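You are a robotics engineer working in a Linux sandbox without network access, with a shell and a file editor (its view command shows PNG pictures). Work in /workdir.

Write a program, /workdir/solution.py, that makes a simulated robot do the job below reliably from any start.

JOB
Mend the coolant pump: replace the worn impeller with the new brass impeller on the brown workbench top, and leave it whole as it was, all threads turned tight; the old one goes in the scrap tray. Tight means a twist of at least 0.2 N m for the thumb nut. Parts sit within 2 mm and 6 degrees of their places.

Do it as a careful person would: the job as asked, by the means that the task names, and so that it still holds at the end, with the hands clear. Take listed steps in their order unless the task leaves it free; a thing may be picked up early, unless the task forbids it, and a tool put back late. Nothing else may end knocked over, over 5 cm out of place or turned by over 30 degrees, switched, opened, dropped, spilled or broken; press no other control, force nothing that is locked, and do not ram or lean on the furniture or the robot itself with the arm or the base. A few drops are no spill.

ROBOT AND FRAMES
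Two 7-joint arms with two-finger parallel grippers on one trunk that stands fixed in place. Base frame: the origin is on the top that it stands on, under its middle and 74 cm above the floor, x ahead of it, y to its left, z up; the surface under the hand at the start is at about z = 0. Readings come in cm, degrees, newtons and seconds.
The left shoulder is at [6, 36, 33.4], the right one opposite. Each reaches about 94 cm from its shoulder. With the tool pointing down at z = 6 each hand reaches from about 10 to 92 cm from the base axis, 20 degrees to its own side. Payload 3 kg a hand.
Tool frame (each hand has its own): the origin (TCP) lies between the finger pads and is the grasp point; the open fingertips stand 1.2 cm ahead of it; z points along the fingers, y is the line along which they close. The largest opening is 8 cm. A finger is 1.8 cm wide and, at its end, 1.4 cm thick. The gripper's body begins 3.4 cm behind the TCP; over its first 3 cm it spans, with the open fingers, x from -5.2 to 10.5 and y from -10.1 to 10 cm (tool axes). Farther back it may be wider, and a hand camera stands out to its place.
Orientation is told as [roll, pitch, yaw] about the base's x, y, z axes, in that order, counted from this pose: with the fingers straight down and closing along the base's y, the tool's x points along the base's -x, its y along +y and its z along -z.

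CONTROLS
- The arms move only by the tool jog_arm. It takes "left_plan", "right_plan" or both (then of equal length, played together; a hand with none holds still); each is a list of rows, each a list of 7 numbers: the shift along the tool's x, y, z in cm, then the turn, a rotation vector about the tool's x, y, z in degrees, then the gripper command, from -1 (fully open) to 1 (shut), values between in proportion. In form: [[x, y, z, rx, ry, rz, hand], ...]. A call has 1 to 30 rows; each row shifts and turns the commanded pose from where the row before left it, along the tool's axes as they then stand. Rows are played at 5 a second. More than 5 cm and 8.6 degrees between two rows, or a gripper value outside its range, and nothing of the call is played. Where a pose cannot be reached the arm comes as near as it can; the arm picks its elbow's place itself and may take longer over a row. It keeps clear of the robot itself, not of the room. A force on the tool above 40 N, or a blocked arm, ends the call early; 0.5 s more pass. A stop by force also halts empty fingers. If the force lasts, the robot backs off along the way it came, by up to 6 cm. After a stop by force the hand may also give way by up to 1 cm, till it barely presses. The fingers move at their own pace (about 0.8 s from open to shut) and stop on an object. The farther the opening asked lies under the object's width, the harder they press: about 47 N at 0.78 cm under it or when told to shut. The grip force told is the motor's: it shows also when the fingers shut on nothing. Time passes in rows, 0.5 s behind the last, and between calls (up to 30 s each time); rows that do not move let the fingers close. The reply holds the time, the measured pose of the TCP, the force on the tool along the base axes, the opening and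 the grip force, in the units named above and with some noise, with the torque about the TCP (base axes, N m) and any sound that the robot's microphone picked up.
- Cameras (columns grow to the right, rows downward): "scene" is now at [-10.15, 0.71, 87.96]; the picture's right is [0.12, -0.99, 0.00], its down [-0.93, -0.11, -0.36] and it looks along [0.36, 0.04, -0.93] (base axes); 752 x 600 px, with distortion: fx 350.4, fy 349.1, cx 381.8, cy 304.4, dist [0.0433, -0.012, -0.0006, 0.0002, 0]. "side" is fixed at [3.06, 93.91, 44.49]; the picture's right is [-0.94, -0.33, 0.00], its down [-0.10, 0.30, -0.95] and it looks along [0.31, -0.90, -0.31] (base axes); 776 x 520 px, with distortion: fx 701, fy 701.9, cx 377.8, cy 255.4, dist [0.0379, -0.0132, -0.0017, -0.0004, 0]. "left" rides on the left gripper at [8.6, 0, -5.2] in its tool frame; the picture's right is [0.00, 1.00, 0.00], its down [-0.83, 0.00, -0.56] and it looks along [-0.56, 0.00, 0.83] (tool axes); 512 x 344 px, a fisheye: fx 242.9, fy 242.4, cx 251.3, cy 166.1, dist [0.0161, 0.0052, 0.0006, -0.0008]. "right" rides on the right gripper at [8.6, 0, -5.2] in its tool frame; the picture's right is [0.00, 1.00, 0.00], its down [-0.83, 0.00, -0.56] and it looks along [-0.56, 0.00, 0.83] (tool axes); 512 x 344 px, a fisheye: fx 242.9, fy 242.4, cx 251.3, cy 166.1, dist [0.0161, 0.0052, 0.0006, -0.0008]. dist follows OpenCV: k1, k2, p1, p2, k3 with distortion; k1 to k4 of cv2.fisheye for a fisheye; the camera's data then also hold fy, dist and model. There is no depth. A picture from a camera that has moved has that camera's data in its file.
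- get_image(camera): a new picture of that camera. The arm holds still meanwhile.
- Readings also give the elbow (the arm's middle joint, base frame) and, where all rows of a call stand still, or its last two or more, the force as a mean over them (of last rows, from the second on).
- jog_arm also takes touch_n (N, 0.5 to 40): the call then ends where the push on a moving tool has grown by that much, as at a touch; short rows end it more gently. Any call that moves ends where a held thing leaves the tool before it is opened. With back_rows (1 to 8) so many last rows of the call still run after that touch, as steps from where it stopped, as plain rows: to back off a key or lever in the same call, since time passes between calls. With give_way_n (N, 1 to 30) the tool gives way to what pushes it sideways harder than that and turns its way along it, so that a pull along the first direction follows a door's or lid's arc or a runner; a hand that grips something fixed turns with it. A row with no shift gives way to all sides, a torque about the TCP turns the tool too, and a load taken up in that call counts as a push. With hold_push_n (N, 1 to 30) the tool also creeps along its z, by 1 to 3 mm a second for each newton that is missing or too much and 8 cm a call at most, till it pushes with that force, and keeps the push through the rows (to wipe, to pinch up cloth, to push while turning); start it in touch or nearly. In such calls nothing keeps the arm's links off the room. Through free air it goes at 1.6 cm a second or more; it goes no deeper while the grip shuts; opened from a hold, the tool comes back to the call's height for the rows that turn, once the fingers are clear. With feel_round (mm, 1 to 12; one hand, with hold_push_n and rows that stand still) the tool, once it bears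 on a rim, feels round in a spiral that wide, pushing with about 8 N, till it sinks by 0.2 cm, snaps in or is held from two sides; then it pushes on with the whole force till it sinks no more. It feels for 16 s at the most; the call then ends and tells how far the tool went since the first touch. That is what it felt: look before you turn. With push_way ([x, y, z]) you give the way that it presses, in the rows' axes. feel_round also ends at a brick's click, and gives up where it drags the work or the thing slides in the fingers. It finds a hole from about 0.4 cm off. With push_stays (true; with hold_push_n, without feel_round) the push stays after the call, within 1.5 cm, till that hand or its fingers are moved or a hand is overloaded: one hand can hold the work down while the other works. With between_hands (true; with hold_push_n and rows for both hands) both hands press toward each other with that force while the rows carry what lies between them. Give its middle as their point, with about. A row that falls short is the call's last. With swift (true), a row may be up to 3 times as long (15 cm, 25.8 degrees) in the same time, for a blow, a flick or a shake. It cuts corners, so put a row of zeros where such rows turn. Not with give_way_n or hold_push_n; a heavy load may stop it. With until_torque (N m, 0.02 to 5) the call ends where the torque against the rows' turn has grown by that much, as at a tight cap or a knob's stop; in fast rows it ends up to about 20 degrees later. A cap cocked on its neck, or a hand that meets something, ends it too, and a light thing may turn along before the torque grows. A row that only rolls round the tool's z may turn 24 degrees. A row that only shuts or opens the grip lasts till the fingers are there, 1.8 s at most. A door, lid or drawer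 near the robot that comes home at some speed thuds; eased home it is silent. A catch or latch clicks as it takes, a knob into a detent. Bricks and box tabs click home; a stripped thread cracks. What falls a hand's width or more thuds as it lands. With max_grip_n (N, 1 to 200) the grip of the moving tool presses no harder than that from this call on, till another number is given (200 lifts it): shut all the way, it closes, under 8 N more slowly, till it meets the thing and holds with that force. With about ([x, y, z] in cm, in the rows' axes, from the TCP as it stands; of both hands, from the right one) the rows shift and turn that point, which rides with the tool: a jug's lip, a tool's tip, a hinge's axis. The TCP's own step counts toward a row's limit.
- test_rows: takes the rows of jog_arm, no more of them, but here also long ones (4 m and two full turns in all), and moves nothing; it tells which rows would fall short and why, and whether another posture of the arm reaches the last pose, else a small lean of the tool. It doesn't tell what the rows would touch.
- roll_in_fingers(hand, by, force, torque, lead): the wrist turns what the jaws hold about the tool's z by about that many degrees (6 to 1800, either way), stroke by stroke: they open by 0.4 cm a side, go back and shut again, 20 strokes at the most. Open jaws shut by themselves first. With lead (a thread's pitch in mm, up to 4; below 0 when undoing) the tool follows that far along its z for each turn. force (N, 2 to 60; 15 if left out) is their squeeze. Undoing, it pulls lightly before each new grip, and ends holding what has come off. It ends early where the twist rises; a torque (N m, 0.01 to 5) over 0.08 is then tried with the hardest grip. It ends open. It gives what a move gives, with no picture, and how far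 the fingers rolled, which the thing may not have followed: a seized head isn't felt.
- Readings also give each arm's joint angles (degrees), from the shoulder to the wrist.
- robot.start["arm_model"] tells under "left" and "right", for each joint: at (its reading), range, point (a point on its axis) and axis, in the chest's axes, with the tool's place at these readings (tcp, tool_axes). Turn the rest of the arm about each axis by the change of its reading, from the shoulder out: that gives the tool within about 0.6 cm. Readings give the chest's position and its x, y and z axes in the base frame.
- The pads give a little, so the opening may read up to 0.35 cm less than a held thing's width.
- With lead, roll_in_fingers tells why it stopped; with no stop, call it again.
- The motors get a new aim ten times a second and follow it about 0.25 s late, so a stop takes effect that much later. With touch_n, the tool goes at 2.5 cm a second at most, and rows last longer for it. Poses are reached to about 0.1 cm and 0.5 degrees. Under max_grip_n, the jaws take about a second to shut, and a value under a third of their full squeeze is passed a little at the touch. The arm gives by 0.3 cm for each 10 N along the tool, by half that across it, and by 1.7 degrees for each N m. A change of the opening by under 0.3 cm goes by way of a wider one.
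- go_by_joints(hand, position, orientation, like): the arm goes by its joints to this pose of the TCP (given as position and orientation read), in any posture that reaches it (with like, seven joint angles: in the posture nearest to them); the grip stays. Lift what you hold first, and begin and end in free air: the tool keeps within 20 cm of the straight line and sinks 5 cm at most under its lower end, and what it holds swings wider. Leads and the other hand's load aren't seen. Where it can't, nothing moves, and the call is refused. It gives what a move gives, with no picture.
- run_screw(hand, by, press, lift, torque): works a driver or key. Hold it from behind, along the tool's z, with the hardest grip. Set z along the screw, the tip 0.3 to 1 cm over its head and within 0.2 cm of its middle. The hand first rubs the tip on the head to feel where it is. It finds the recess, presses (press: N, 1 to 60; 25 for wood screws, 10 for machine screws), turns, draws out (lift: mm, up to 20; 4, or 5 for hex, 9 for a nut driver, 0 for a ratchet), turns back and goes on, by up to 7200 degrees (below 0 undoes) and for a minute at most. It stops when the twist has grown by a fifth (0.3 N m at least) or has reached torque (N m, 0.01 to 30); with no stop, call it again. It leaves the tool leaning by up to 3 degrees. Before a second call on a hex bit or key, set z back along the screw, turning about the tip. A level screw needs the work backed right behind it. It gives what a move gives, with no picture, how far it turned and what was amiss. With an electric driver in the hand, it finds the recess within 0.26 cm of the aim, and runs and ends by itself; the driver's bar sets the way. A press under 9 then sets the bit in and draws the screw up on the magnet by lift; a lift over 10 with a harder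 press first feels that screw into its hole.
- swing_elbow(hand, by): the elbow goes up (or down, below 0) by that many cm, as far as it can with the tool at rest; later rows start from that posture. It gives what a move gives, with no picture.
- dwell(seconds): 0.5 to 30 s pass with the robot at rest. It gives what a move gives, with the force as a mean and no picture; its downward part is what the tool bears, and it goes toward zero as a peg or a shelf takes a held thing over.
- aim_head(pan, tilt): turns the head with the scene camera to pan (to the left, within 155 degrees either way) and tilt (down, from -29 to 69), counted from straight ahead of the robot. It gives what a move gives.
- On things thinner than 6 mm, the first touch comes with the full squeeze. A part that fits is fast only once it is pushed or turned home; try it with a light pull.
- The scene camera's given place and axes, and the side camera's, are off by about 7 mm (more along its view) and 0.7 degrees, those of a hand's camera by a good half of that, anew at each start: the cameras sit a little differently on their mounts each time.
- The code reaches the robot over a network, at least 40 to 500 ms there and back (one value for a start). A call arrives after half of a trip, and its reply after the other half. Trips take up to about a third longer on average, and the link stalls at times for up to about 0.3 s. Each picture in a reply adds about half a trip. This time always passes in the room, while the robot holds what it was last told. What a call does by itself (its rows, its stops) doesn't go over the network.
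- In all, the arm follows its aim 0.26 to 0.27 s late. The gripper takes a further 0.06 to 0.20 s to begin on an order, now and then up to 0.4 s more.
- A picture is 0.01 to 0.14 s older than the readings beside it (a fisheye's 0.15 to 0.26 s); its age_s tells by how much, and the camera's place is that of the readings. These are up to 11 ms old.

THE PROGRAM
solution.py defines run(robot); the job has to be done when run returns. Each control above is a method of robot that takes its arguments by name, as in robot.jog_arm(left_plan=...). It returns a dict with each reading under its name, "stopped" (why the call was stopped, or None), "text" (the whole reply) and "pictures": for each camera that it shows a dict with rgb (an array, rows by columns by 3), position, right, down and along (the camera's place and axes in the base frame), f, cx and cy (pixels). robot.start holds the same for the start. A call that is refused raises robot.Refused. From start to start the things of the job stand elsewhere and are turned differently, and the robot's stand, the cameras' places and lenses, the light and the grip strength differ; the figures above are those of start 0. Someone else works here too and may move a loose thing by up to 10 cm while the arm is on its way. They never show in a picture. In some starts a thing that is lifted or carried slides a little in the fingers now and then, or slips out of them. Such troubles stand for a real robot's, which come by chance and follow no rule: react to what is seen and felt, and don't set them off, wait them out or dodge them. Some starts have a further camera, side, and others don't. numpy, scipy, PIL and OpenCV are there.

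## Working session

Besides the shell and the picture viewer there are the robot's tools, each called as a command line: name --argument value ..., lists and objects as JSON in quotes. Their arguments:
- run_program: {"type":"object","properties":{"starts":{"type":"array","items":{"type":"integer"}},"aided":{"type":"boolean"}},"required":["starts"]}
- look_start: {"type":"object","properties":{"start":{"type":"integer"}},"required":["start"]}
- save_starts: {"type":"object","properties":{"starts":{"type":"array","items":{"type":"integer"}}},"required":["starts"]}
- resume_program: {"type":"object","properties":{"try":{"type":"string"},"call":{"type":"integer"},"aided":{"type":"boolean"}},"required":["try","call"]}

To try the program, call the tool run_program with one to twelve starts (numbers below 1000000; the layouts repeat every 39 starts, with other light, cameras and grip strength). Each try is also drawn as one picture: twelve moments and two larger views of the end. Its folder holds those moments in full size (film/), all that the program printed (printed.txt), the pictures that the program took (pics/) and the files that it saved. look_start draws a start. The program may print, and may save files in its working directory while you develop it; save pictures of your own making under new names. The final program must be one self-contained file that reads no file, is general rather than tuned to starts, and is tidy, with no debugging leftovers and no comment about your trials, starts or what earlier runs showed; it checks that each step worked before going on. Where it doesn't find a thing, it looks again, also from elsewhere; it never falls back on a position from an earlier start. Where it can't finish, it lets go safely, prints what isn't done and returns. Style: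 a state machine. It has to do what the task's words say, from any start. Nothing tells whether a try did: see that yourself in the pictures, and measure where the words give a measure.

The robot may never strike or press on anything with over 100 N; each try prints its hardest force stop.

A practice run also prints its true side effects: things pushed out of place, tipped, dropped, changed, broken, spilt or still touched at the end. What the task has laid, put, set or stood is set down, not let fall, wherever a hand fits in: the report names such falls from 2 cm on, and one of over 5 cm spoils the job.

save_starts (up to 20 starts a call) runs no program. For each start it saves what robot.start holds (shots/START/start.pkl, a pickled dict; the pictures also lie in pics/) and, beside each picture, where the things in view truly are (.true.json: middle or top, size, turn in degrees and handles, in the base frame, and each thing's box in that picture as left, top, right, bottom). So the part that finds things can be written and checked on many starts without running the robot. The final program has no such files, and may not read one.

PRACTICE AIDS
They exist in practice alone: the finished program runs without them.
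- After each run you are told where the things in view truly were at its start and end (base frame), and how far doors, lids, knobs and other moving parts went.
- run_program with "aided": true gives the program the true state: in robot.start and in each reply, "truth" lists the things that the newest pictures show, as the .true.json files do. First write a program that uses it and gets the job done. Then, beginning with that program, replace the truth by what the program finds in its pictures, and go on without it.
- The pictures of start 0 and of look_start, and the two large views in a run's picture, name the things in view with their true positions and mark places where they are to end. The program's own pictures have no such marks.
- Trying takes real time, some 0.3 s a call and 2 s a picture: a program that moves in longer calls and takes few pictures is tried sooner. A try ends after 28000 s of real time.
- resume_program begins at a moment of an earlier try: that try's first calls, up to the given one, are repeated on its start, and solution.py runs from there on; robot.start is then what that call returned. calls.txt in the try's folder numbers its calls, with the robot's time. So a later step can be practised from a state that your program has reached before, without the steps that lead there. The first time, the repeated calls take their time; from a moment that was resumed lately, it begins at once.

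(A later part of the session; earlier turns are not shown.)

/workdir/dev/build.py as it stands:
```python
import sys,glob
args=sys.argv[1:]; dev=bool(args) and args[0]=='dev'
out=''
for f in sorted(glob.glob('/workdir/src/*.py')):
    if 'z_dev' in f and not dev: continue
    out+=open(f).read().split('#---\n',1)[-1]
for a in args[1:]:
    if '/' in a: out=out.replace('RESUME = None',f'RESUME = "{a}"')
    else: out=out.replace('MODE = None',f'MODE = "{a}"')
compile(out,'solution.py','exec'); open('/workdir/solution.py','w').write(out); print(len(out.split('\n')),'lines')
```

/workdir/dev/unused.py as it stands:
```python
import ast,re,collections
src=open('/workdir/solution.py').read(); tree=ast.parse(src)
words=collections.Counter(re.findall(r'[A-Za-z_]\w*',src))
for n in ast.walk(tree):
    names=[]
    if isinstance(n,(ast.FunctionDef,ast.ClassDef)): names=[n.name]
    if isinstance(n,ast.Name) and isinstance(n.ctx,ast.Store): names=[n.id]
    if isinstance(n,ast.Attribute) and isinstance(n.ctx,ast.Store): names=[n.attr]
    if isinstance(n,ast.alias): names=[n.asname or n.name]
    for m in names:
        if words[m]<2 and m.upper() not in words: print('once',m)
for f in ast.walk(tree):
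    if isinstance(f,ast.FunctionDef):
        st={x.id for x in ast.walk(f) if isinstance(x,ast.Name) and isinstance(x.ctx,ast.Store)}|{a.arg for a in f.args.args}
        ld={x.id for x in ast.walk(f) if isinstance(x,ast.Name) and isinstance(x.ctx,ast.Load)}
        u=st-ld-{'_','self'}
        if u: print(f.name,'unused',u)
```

```bash
cd /workdir; python dev/build.py; python dev/unused.py; python -c "import solution"; cp solution.py my/clean_B.py; cp -r src my/src_0835; diff my/clean_A.py solution.py; grep -n -E "open\(f|pickle|truth|import os" solution.py
```

```text
1814 lines
44a45
> SNUG = 0.15                 # N m at which a part has come to the end of its play
99c100
<     """The held part has left the fingers."""
---
>     """The part is not between the fingers, or no longer."""
884a886,889
>     def let_go(self):
>         if self.grip == 1.0:
>             self.open(self.reading('finger_gap') + 1.4)
> 
886c891
<         """After some rows, shut the fingers on something that wide."""
---
>         """After some rows, shut the fingers on something that wide; where that fails, open them again."""
888,892c893,900
<         self.jog([*before, self.row()], max_grip_n=force)
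<         gap = self.reading('finger_gap')
<         if abs(gap - width) > tolerance:
<             self.open(max(gap, width) + 1.4)
<             raise Trouble(f'the fingers shut to {gap} cm instead of {width:.2f} cm')
---
>         try:
>             self.jog([*before, self.row()], max_grip_n=force)
>             gap = self.reading('finger_gap')
>             if abs(gap - width) > tolerance:
>                 raise (Lost if gap < width - 0.6 else Trouble)(f'the fingers shut to {gap} cm instead of {width:.2f} cm')
>         except Trouble:
>             self.open(max(self.reading('finger_gap'), width) + 1.4)
>             raise
1044c1052
<             if isinstance(trouble, Lost) and self.held:
---
>             if isinstance(trouble, Lost) and self.part and not self.arm.holding:
1119c1127
<         if agreement < 0.5:
---
>         if agreement < 0.57:
1201a1210,1211
>         if not self.held:
>             self.arm.let_go()
1297,1298d1306
<                 self.take(nut.under(arm.pose))
<                 nut.turns = 0.0
1300a1309,1310
>                 self.take(nut.under(arm.pose))
>                 nut.turns = 0.0
1367c1377
<         arm.open(arm.reading('finger_gap') + 1.4)
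---
>         arm.let_go()
1489a1500,1501
>         if kind is CHAMBER and abs(seat[3] - arm.pose[3]) > 2:
>             arm.jog(arm.turns(seat[3] - arm.pose[3], 2), until_torque=SNUG)
1499c1511
<             arm.jog(arm.turns(turn, 1.5), until_torque=0.07)
---
>             arm.jog(arm.turns(turn, 1.5), until_torque=SNUG)
1565a1578
>         It is looked for on top of its twin only once a search has failed, as the twin is easily taken for it.
1576c1589,1590
<             if part.kind.tubes == kind.tubes and (kind is NUT or part.place is not Place.PUMP):
---
>             on_twin = part.kind is kind and part.place is Place.BENCH and self.tries(State.SEARCH)
>             if part.kind.tubes == kind.tubes and (kind is NUT or part.place is not Place.PUMP) and not on_twin:
1793c1807
<         arm.open(arm.reading('finger_gap') + 1)
---
>         arm.let_go()
```

run_program --starts '[201,202,203,204,205,206,207,208,209,210,211,212]' --aided false

```text
start 201: the program ran to its end; ended at 984 s after 484 calls; force stops 0; side effects: none; picture: runs/042_start201/film.png
truly, at the start (base frame, cm): brass impeller middle [24.5, 1.9, 0.9], turned 24.0 degrees; stage chamber middle [27.5, -15.0, 3.5], turned -90.0 degrees; stage chamber middle [27.5, -15.0, 5.6], turned -90.0 degrees; suction cover middle [27.5, -15.0, 7.9], turned -90.0 degrees; thumb nut middle [27.5, -9.8, 8.7], turned -90.0 degrees; thumb nut middle [27.5, -20.2, 8.7], turned -90.0 degrees; scrap top [35.0, -39.5, 0.4], turned -89.0 degrees; pump leaflet middle [55.2, -7.8, 13.3], turned -104.0 degrees; scrap tray middle [35.0, -39.5, 1.5], turned -89.0 degrees; electric motor middle [64.5, -49.8, 5.6], turned -110.0 degrees
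truly, at the end (base frame, cm): brass impeller middle [27.5, -15.0, 3.1], turned -90.0 degrees; stage chamber middle [27.5, -15.0, 3.5], turned -91.0 degrees; stage chamber middle [27.5, -15.0, 5.6], turned -92.0 degrees; suction cover middle [27.5, -15.0, 7.9], turned -91.0 degrees; thumb nut middle [27.5, -9.8, 8.7], turned -53.0 degrees; thumb nut middle [27.5, -20.2, 8.6], turned -65.0 degrees; worn impeller middle [33.9, -36.9, 1.3], turned -154.0 degrees; scrap top [34.9, -39.6, 0.4], turned -89.0 degrees
pick: the fingers shut to 0.01 cm instead of 1.86 cm
The pump is mended, and the worn impeller lies in the scrap tray.

start 202: the program ran to its end; ended at 864 s after 440 calls; force stops 0; side effects: none; picture: runs/042_start202/film.png
truly, at the start (base frame, cm): brass impeller middle [9.7, -12.1, 0.9], turned 138.0 degrees; stage chamber middle [22.5, -10.0, 3.5], turned -90.0 degrees; stage chamber middle [22.5, -10.0, 5.6], turned -90.0 degrees; suction cover middle [22.5, -10.0, 7.9], turned -90.0 degrees; thumb nut middle [22.5, -4.8, 8.7], turned -90.0 degrees; thumb nut middle [22.5, -15.2, 8.7], turned -90.0 degrees; scrap top [26.9, -37.5, 0.4], turned -72.0 degrees; pump leaflet middle [56.8, -1.4, 13.3], turned -78.0 degrees; scrap tray middle [26.9, -37.5, 1.5], turned -72.0 degrees; electric motor middle [59.5, -44.8, 5.6], turned -110.0 degrees
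truly, at the end (base frame, cm): brass impeller middle [22.5, -10.0, 3.1], turned -90.0 degrees; stage chamber middle [22.5, -10.0, 3.5], turned -91.0 degrees; stage chamber middle [22.5, -10.0, 5.6], turned -91.0 degrees; suction cover middle [22.5, -10.0, 7.9], turned -91.0 degrees; thumb nut middle [22.5, -4.8, 8.7], turned 30.0 degrees; thumb nut middle [22.5, -15.2, 8.7], turned -149.0 degrees; worn impeller middle [26.2, -35.4, 1.3], turned -150.0 degrees; scrap top [26.9, -37.6, 0.4], turned -72.0 degrees
The pump is mended, and the worn impeller lies in the scrap tray.

start 203: the program ran to its end; ended at 942 s after 468 calls; force stops 0; side effects: none; picture: runs/042_start203/film.png
truly, at the start (base frame, cm): brass impeller middle [16.1, -14.2, 0.9], turned -172.0 degrees; stage chamber middle [30.0, -19.5, 3.5], turned -45.0 degrees; stage chamber middle [30.0, -19.5, 5.6], turned -45.0 degrees; suction cover middle [30.0, -19.5, 7.9], turned -45.0 degrees; thumb nut middle [26.4, -15.8, 8.7], turned -45.0 degrees; thumb nut middle [33.7, -23.1, 8.7], turned -45.0 degrees; scrap top [43.7, -40.2, 0.4], turned -18.0 degrees; pump leaflet middle [43.4, 3.3, 13.3], turned -35.0 degrees; electric motor middle [80.8, -17.9, 5.6], turned -65.0 degrees; scrap tray middle [43.7, -40.2, 1.5], turned -18.0 degrees
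truly, at the end (base frame, cm): brass impeller middle [30.0, -19.4, 3.1], turned 135.0 degrees; stage chamber middle [30.1, -19.5, 3.4], turned -45.0 degrees; stage chamber middle [30.1, -19.5, 5.6], turned -45.0 degrees; suction cover middle [30.0, -19.4, 7.9], turned -46.0 degrees; thumb nut middle [26.4, -15.8, 8.7], turned 105.0 degrees; thumb nut middle [33.7, -23.1, 8.7], turned 168.0 degrees; worn impeller middle [43.6, -40.3, 1.3], turned -3.0 degrees; scrap top [43.7, -40.2, 0.4], turned -18.0 degrees; pump leaflet middle [43.4, 3.3, 13.3], turned -35.0 degrees
The pump is mended, and the worn impeller lies in the scrap tray.

start 204: the program ran to its end; ended at 958 s after 469 calls; force stops 0; side effects: none; picture: runs/042_start204/film.png
truly, at the start (base frame, cm): brass impeller middle [9.4, -8.1, 0.9], turned 28.0 degrees; stage chamber middle [30.0, -19.5, 3.5], turned -45.0 degrees; stage chamber middle [30.0, -19.5, 5.6], turned -45.0 degrees; suction cover middle [30.0, -19.5, 7.9], turned -45.0 degrees; thumb nut middle [26.4, -15.8, 8.7], turned -45.0 degrees; thumb nut middle [33.7, -23.1, 8.7], turned -45.0 degrees; scrap top [41.1, -35.6, 0.4], turned -14.0 degrees; pump leaflet middle [43.4, 0.2, 13.3], turned -35.0 degrees; scrap tray middle [41.1, -35.6, 1.5], turned -14.0 degrees; electric motor middle [80.8, -17.9, 5.6], turned -65.0 degrees
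truly, at the end (base frame, cm): brass impeller middle [30.1, -19.4, 3.1], turned -164.0 degrees; stage chamber middle [30.1, -19.5, 3.4], turned -45.0 degrees; stage chamber middle [30.0, -19.5, 5.6], turned -46.0 degrees; suction cover middle [30.0, -19.5, 7.9], turned -45.0 degrees; thumb nut middle [26.4, -15.8, 8.7], turned 22.0 degrees; thumb nut middle [33.7, -23.1, 8.7], turned -27.0 degrees; worn impeller middle [40.8, -35.6, 1.3], turned 66.0 degrees; scrap top [41.2, -35.6, 0.4], turned -14.0 degrees; pump leaflet middle [43.4, 0.2, 13.3], turned -35.0 degrees; scrap tray middle [41.2, -35.6, 1.5], turned -14.0 degrees
The pump is mended, and the worn impeller lies in the scrap tray.

start 205: the program ran to its end; ended at 1243 s after 534 calls; force stops 0; side effects: none; picture: runs/042_start205/film.png
truly, at the start (base frame, cm): brass impeller middle [10.6, -5.3, 0.9], turned -42.0 degrees; stage chamber middle [30.0, -19.5, 3.5], turned -45.0 degrees; stage chamber middle [30.0, -19.5, 5.6], turned -45.0 degrees; suction cover middle [30.0, -19.5, 7.9], turned -45.0 degrees; thumb nut middle [26.4, -15.8, 8.7], turned -45.0 degrees; thumb nut middle [33.7, -23.1, 8.7], turned -45.0 degrees; scrap top [43.1, -37.7, 0.4], turned -17.0 degrees; pump leaflet middle [43.7, 5.4, 13.3], turned -28.0 degrees; electric motor middle [80.8, -17.9, 5.6], turned -65.0 degrees; scrap tray middle [43.1, -37.7, 1.5], turned -17.0 degrees
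truly, at the end (base frame, cm): brass impeller middle [30.0, -19.5, 3.1], turned 75.0 degrees; stage chamber middle [30.1, -19.5, 3.4], turned -44.0 degrees; stage chamber middle [30.1, -19.5, 5.6], turned -45.0 degrees; suction cover middle [30.1, -19.5, 7.9], turned -46.0 degrees; thumb nut middle [26.4, -15.8, 8.7], turned 68.0 degrees; thumb nut middle [33.7, -23.1, 8.7], turned -97.0 degrees; worn impeller middle [42.9, -37.4, 1.3], turned 63.0 degrees; scrap top [43.1, -37.6, 0.4], turned -17.0 degrees; pump leaflet middle [43.7, 5.4, 13.3], turned -28.0 degrees
pick: the cover cannot be gripped as usual
The pump is mended, and the worn impeller lies in the scrap tray.

start 206: the program ran to its end; ended at 2156 s after 1122 calls; force stops 0; side effects: none; picture: runs/042_start206/film.png
truly, at the start (base frame, cm): brass impeller middle [36.1, 3.4, 0.9], turned -98.0 degrees; stage chamber middle [27.5, -15.0, 3.5], turned -90.0 degrees; stage chamber middle [27.5, -15.0, 5.6], turned -90.0 degrees; suction cover middle [27.5, -15.0, 7.9], turned -90.0 degrees; thumb nut middle [27.5, -9.8, 8.7], turned -90.0 degrees; thumb nut middle [27.5, -20.2, 8.7], turned -90.0 degrees; scrap top [26.8, -38.7, 0.4], turned -55.0 degrees; pump leaflet middle [54.9, -15.4, 13.3], turned -101.0 degrees; scrap tray middle [26.8, -38.7, 1.5], turned -55.0 degrees; electric motor middle [64.5, -49.8, 5.6], turned -110.0 degrees
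truly, at the end (base frame, cm): brass impeller middle [36.1, 3.4, 0.9], turned -98.0 degrees; stage chamber middle [27.5, -15.0, 3.5], turned -90.0 degrees; brass impeller middle [27.5, -15.0, 5.3], turned -90.0 degrees; stage chamber middle [27.5, -15.0, 5.7], turned -90.0 degrees; suction cover middle [46.5, 2.8, 1.3], turned -114.0 degrees; thumb nut middle [35.0, 10.1, 0.8], turned -72.0 degrees; thumb nut middle [41.9, 5.6, 0.8], turned 53.0 degrees; scrap top [26.8, -38.7, 0.4], turned -55.0 degrees; scrap tray middle [26.8, -38.7, 1.5], turned -55.0 degrees; pump leaflet middle [55.1, -15.4, 13.3], turned -101.0 degrees
park: the part has left the fingers
retrieve: the cover lies where no hand can grip it
retrieve: the cover lies where no hand can grip it
retrieve: the cover lies where no hand can grip it
retrieve: the cover lies where no hand can grip it
retrieve: the cover lies where no hand can grip it
Not done: the cover is not on the pump; the thumb nut is not on the pump; the worn impeller is not in the scrap tray; the thumb nuts are not known to be tight.

start 207: the program ran to its end; ended at 1080 s after 504 calls; force stops 0; side effects: none; picture: runs/042_start207/film.png
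truly, at the start (base frame, cm): brass impeller middle [15.6, -0.6, 0.9], turned 118.0 degrees; stage chamber middle [27.5, -20.0, 3.5], turned -90.0 degrees; stage chamber middle [27.5, -20.0, 5.6], turned -90.0 degrees; suction cover middle [27.5, -20.0, 7.9], turned -90.0 degrees; thumb nut middle [27.5, -14.8, 8.7], turned -90.0 degrees; thumb nut middle [27.5, -25.2, 8.7], turned -90.0 degrees; scrap top [45.8, -47.4, 0.4], turned -66.0 degrees; pump leaflet middle [58.7, -10.5, 13.3], turned -78.0 degrees; scrap tray middle [45.8, -47.4, 1.5], turned -66.0 degrees; electric motor middle [64.5, -54.8, 5.6], turned -110.0 degrees
truly, at the end (base frame, cm): brass impeller middle [27.5, -20.0, 3.1], turned 150.0 degrees; stage chamber middle [27.5, -20.0, 3.5], turned -90.0 degrees; stage chamber middle [27.5, -19.9, 5.6], turned -90.0 degrees; suction cover middle [27.5, -20.0, 7.9], turned -91.0 degrees; thumb nut middle [27.5, -14.8, 8.7], turned 54.0 degrees; thumb nut middle [27.5, -25.2, 8.6], turned 143.0 degrees; worn impeller middle [45.7, -47.6, 1.3], turned -12.0 degrees; scrap top [45.8, -47.5, 0.4], turned -66.0 degrees
pick: the fingers shut to 0.0 cm instead of 1.86 cm
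The pump is mended, and the worn impeller lies in the scrap tray.

start 208: the program ran to its end; ended at 1107 s after 536 calls; force stops 0; side effects: none; picture: runs/042_start208/film.png
truly, at the start (base frame, cm): brass impeller middle [9.9, 0.1, 0.9], turned 84.0 degrees; stage chamber middle [22.5, -20.0, 3.5], turned -90.0 degrees; stage chamber middle [22.5, -20.0, 5.6], turned -90.0 degrees; suction cover middle [22.5, -20.0, 7.9], turned -90.0 degrees; thumb nut middle [22.5, -14.8, 8.7], turned -90.0 degrees; thumb nut middle [22.5, -25.2, 8.7], turned -90.0 degrees; scrap top [24.6, -38.9, 0.4], turned -79.0 degrees; pump leaflet middle [55.6, -16.4, 13.3], turned -104.0 degrees; electric motor middle [59.5, -54.8, 5.6], turned -110.0 degrees; scrap tray middle [24.6, -38.9, 1.5], turned -79.0 degrees; duct tape middle [62.0, -76.0, 2.4], turned -90.0 degrees
truly, at the end (base frame, cm): brass impeller middle [22.5, -20.0, 3.1], turned 150.0 degrees; stage chamber middle [22.5, -20.0, 3.5], turned -91.0 degrees; stage chamber middle [22.5, -20.0, 5.6], turned -90.0 degrees; suction cover middle [22.5, -20.0, 7.9], turned -91.0 degrees; thumb nut middle [22.5, -14.8, 8.7], turned -50.0 degrees; thumb nut middle [22.5, -25.2, 8.6], turned 176.0 degrees; worn impeller middle [23.8, -36.3, 1.3], turned -154.0 degrees; scrap top [24.6, -38.9, 0.4], turned -79.0 degrees
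park: the part has left the fingers
fit: the part has left the fingers
The pump is mended, and the worn impeller lies in the scrap tray.

start 209: the program ran to its end; ended at 906 s after 453 calls; force stops 0; side effects: none; picture: runs/042_start209/film.png
truly, at the start (base frame, cm): brass impeller middle [27.2, 5.2, 0.9], turned 146.0 degrees; stage chamber middle [27.5, -15.0, 3.5], turned -90.0 degrees; stage chamber middle [27.5, -15.0, 5.6], turned -90.0 degrees; suction cover middle [27.5, -15.0, 7.9], turned -90.0 degrees; thumb nut middle [27.5, -9.8, 8.7], turned -90.0 degrees; thumb nut middle [27.5, -20.2, 8.7], turned -90.0 degrees; scrap top [29.8, -38.6, 0.4], turned -88.0 degrees; pump leaflet middle [55.5, -3.1, 13.3], turned -103.0 degrees; electric motor middle [64.5, -49.8, 5.6], turned -110.0 degrees; scrap tray middle [29.8, -38.6, 1.5], turned -88.0 degrees; duct tape middle [67.0, -71.0, 2.4], turned -90.0 degrees
truly, at the end (base frame, cm): brass impeller middle [27.5, -15.0, 3.1], turned 30.0 degrees; stage chamber middle [27.5, -15.0, 3.5], turned -90.0 degrees; stage chamber middle [27.5, -15.0, 5.6], turned -91.0 degrees; suction cover middle [27.5, -15.0, 7.9], turned -91.0 degrees; thumb nut middle [27.5, -9.8, 8.7], turned -35.0 degrees; thumb nut middle [27.5, -20.2, 8.6], turned 175.0 degrees; worn impeller middle [28.7, -35.9, 1.3], turned -151.0 degrees; scrap top [29.8, -38.6, 0.4], turned -88.0 degrees
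The pump is mended, and the worn impeller lies in the scrap tray.

start 210: the program ran to its end; ended at 1107 s after 561 calls; force stops 0; side effects: none; picture: runs/042_start210/film.png
truly, at the start (base frame, cm): brass impeller middle [19.3, -8.9, 0.9], turned 148.0 degrees; stage chamber middle [30.1, -19.4, 3.5], turned -45.0 degrees; stage chamber middle [30.1, -19.4, 5.6], turned -45.0 degrees; suction cover middle [30.1, -19.4, 7.9], turned -45.0 degrees; thumb nut middle [26.4, -15.8, 8.7], turned -45.0 degrees; thumb nut middle [33.7, -23.1, 8.7], turned -45.0 degrees; scrap top [57.4, -35.1, 0.4], turned -17.0 degrees; pump leaflet middle [41.8, 0.0, 13.3], turned -29.0 degrees; electric motor middle [80.8, -17.9, 5.6], turned -65.0 degrees; scrap tray middle [57.4, -35.1, 1.5], turned -17.0 degrees
truly, at the end (base frame, cm): brass impeller middle [30.1, -19.4, 3.1], turned 17.0 degrees; stage chamber middle [30.1, -19.4, 3.5], turned -45.0 degrees; stage chamber middle [30.1, -19.4, 5.6], turned -17.0 degrees; suction cover middle [30.1, -19.4, 7.9], turned -45.0 degrees; thumb nut middle [26.4, -15.8, 8.7], turned -139.0 degrees; thumb nut middle [33.7, -23.1, 8.7], turned -29.0 degrees; worn impeller middle [57.7, -35.0, 1.3], turned 64.0 degrees; scrap top [57.4, -35.1, 0.4], turned -17.0 degrees; pump leaflet middle [41.8, 0.0, 13.3], turned -29.0 degrees
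fit: the impeller stays 0.3 cm above its seat
tighten: a thumb nut still turned
The pump is mended, and the worn impeller lies in the scrap tray.

start 211: the program ran to its end; ended at 959 s after 461 calls; force stops 0; side effects: none; picture: runs/042_start211/film.png
truly, at the start (base frame, cm): brass impeller middle [15.6, -13.2, 0.9], turned -164.0 degrees; stage chamber middle [30.0, -19.5, 3.5], turned -45.0 degrees; stage chamber middle [30.0, -19.5, 5.6], turned -45.0 degrees; suction cover middle [30.0, -19.5, 7.9], turned -45.0 degrees; thumb nut middle [26.4, -15.8, 8.7], turned -45.0 degrees; thumb nut middle [33.7, -23.1, 8.7], turned -45.0 degrees; scrap top [52.2, -39.7, 0.4], turned -77.0 degrees; pump leaflet middle [48.2, 5.8, 13.3], turned -25.0 degrees; scrap tray middle [52.2, -39.7, 1.5], turned -77.0 degrees; electric motor middle [80.8, -17.9, 5.6], turned -65.0 degrees
truly, at the end (base frame, cm): brass impeller middle [30.1, -19.4, 3.1], turned 135.0 degrees; stage chamber middle [30.0, -19.5, 3.5], turned -45.0 degrees; stage chamber middle [30.0, -19.4, 5.6], turned -46.0 degrees; suction cover middle [30.0, -19.5, 7.9], turned -46.0 degrees; thumb nut middle [26.4, -15.8, 8.7], turned -77.0 degrees; thumb nut middle [33.7, -23.1, 8.7], turned 7.0 degrees; worn impeller middle [52.0, -39.6, 1.3], turned 117.0 degrees; scrap top [52.3, -39.7, 0.4], turned -77.0 degrees; pump leaflet middle [48.2, 5.8, 13.3], turned -25.0 degrees
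The pump is mended, and the worn impeller lies in the scrap tray.

start 212: the program ran to its end; ended at 1356 s after 616 calls; force stops 0; side effects: none; picture: runs/042_start212/film.png
truly, at the start (base frame, cm): brass impeller middle [13.3, -1.9, 0.9], turned 54.0 degrees; stage chamber middle [27.5, -15.0, 3.5], turned -90.0 degrees; stage chamber middle [27.5, -15.0, 5.6], turned -90.0 degrees; suction cover middle [27.5, -15.0, 7.9], turned -90.0 degrees; thumb nut middle [27.5, -9.8, 8.7], turned -90.0 degrees; thumb nut middle [27.5, -20.2, 8.7], turned -90.0 degrees; scrap top [36.8, -37.3, 0.4], turned -116.0 degrees; pump leaflet middle [62.0, -9.0, 13.3], turned -90.0 degrees; scrap tray middle [36.8, -37.3, 1.5], turned -116.0 degrees; electric motor middle [64.5, -49.8, 5.6], turned -110.0 degrees
truly, at the end (base frame, cm): brass impeller middle [27.5, -15.0, 3.1], turned -90.0 degrees; stage chamber middle [27.5, -15.0, 3.5], turned -90.0 degrees; stage chamber middle [27.5, -15.0, 5.6], turned -91.0 degrees; suction cover middle [27.5, -15.0, 7.9], turned -91.0 degrees; thumb nut middle [27.5, -9.8, 8.7], turned 35.0 degrees; thumb nut middle [27.5, -20.2, 8.7], turned -149.0 degrees; worn impeller middle [38.4, -36.8, 1.3], turned 33.0 degrees; scrap top [36.9, -37.3, 0.4], turned -116.0 degrees
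pick: the fingers shut to 0.01 cm instead of 1.86 cm
retrieve: the fingers shut to 1.83 cm instead of 4.70 cm
tighten: a thumb nut still turned
The pump is mended, and the worn impeller lies in the scrap tray.
```

```bash
cd /workdir; cmp solution.py my/clean_B.py && echo same; cd runs/042_start206; ls pics/*.png | sed 's#pics/##' | tr '\n' ' '
```

```text
same
000_left.png 000_right.png 000_scene.png 000_side.png 005_scene.png 015_left.png 020_left.png 024_left.png 029_left.png 035_scene.png 041_left.png 046_left.png 095_left.png 1002_left.png 1006_left.png 1010_left.png 1014_left.png 1018_left.png 1022_left.png 1026_left.png 1031_left.png 1035_left.png 1040_left.png 1044_left.png 1048_left.png 1052_left.png 1056_left.png 1060_left.png 1065_scene.png 1070_left.png 1074_left.png 1078_left.png 1082_left.png 1088_left.png 1092_left.png 1096_left.png 1100_left.png 1104_left.png 1108_left.png 1112_left.png 1117_left.png 1122_left.png 1126_left.png 1132_left.png 1138_left.png 1144_left.png 1148_left.png 1152_left.png 1156_left.png 1160_left.png 1164_left.png 1168_left.png 1172_left.png 1177_left.png 1181_left.png 1185_left.png 138_left.png 154_left.png 158_left.png 162_left.png 167_left.png 171_left.png 175_left.png 181_scene.png 186_left.png 190_left.png 195_left.png 200_left.png 204_left.png 208_left.png 214_left.png 220_left.png 224_left.png 229_left.png 233_left.png 237_left.png 242_left.png 246_left.png 250_left.png 254_left.png 259_left.png 263_left.png 267_left.png 272_left.png 276_left.png 281_left.png 285_left.png 292_left.png 296_left.png 300_left.png 305_left.png 309_left.png 313_left.png 317_left.png 322_left.png 326_left.png 330_left.png 336_left.png 340_left.png 344_left.png 348_left.png 352_left.png 357_left.png 362_left.png 366_left.png 370_left.png 376_scene.png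 381_left.png 385_left.png 389_left.png 393_left.png 398_left.png 402_left.png 406_left.png 410_left.png 414_left.png 419_left.png 423_left.png 427_left.png 432_left.png 436_left.png 442_left.png 447_left.png 451_left.png 455_left.png 461_left.png 467_left.png 472_left.png 476_left.png 480_left.png 484_left.png 488_left.png 493_left.png 497_left.png 501_left.png 505_left.png 509_left.png 513_left.png 517_left.png 522_left.png 527_left.png 531_left.png 535_left.png 539_left.png 543_left.png 548_left.png 552_left.png 556_left.png 560_left.png 565_scene.png 570_left.png 574_left.png 578_left.png 582_left.png 588_left.png 592_left.png 597_left.png 601_left.png 605_left.png 609_left.png 613_left.png 617_left.png 623_left.png 627_left.png 633_left.png 639_left.png 645_left.png 649_left.png 654_left.png 658_left.png 662_left.png 666_left.png 670_left.png 674_left.png 678_left.png 682_left.png 686_left.png 692_left.png 696_left.png 700_left.png 704_left.png 708_left.png 712_left.png 717_scene.png 722_left.png 726_left.png 730_left.png 734_left.png 738_left.png 742_left.png 746_left.png 750_left.png 754_left.png 759_left.png 763_left.png 767_left.png 772_left.png 776_left.png 782_left.png 786_left.png 790_left.png 794_left.png 801_left.png 807_left.png 811_left.png 815_left.png 819_left.png 823_left.png 827_left.png 831_left.png 835_left.png 840_left.png 844_left.png 848_left.png 853_left.png 857_left.png 861_left.png 865_left.png 869_left.png 873_left.png 878_scene.png 883_left.png 887_left.png 891_left.png 895_left.png 901_left.png 905_left.png 909_left.png 913_left.png 917_left.png 922_left.png 926_left.png 930_left.png 935_left.png 939_left.png 945_left.png 949_left.png 953_left.png 957_left.png 961_left.png 965_left.png 969_left.png 976_left.png 982_left.png 986_left.png 990_left.png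 994_left.png 998_left.png 
```

View /workdir/runs/042_start206/film.png

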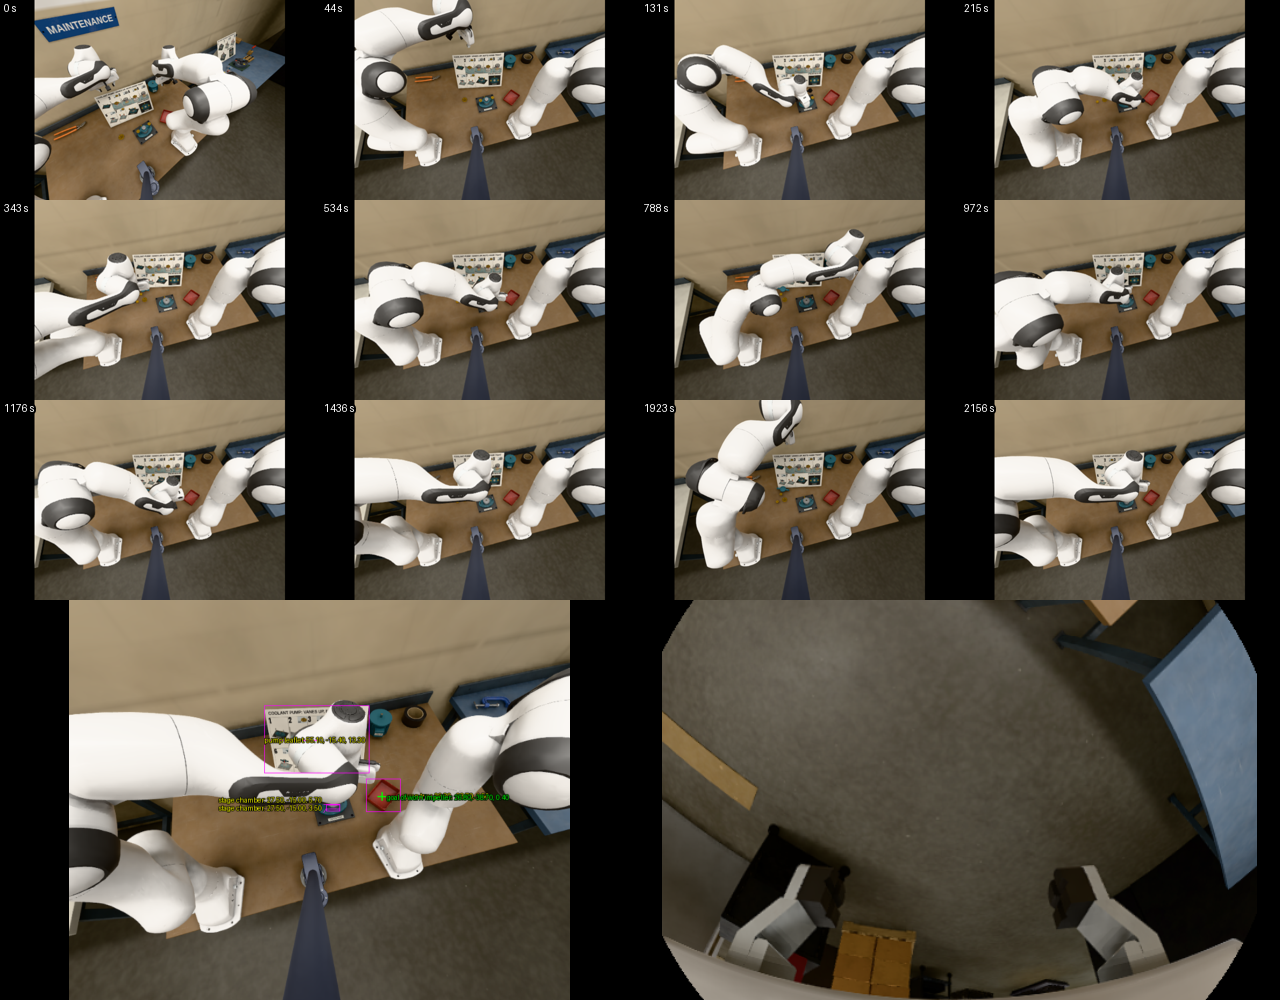

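```bash
cd /workdir && cmp solution.py my/clean_B.py && echo same && wc -l solution.py && ls && ls -d */ | tail -5
```

```text
same
1813 solution.py
dev
my
pics
runs
shots
solution.py
src
start0
pics/
runs/
shots/
src/
start0/
```

```bash
cd /workdir && ls runs | tail -15 && ls runs/*206* | head; d=$(ls -d runs/*042*206* 2>/dev/null | head -1); echo $d; find runs -path '*206*' -name printed.txt | xargs -I{} sh -c 'echo {}; cat {} | head -80'
```

```text
041_start37
041_start5
041_start7
042_start201
042_start202
042_start203
042_start204
042_start205
042_start206
042_start207
042_start208
042_start209
042_start210
042_start211
042_start212
calls.txt
film
film.png
pics
printed.txt
solution.py
runs/042_start206
runs/042_start206/printed.txt
park: the part has left the fingers
retrieve: the cover lies where no hand can grip it
retrieve: the cover lies where no hand can grip it
retrieve: the cover lies where no hand can grip it
retrieve: the cover lies where no hand can grip it
retrieve: the cover lies where no hand can grip it
Not done: the cover is not on the pump; the thumb nut is not on the pump; the worn impeller is not in the scrap tray; the thumb nuts are not known to be tight.
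```

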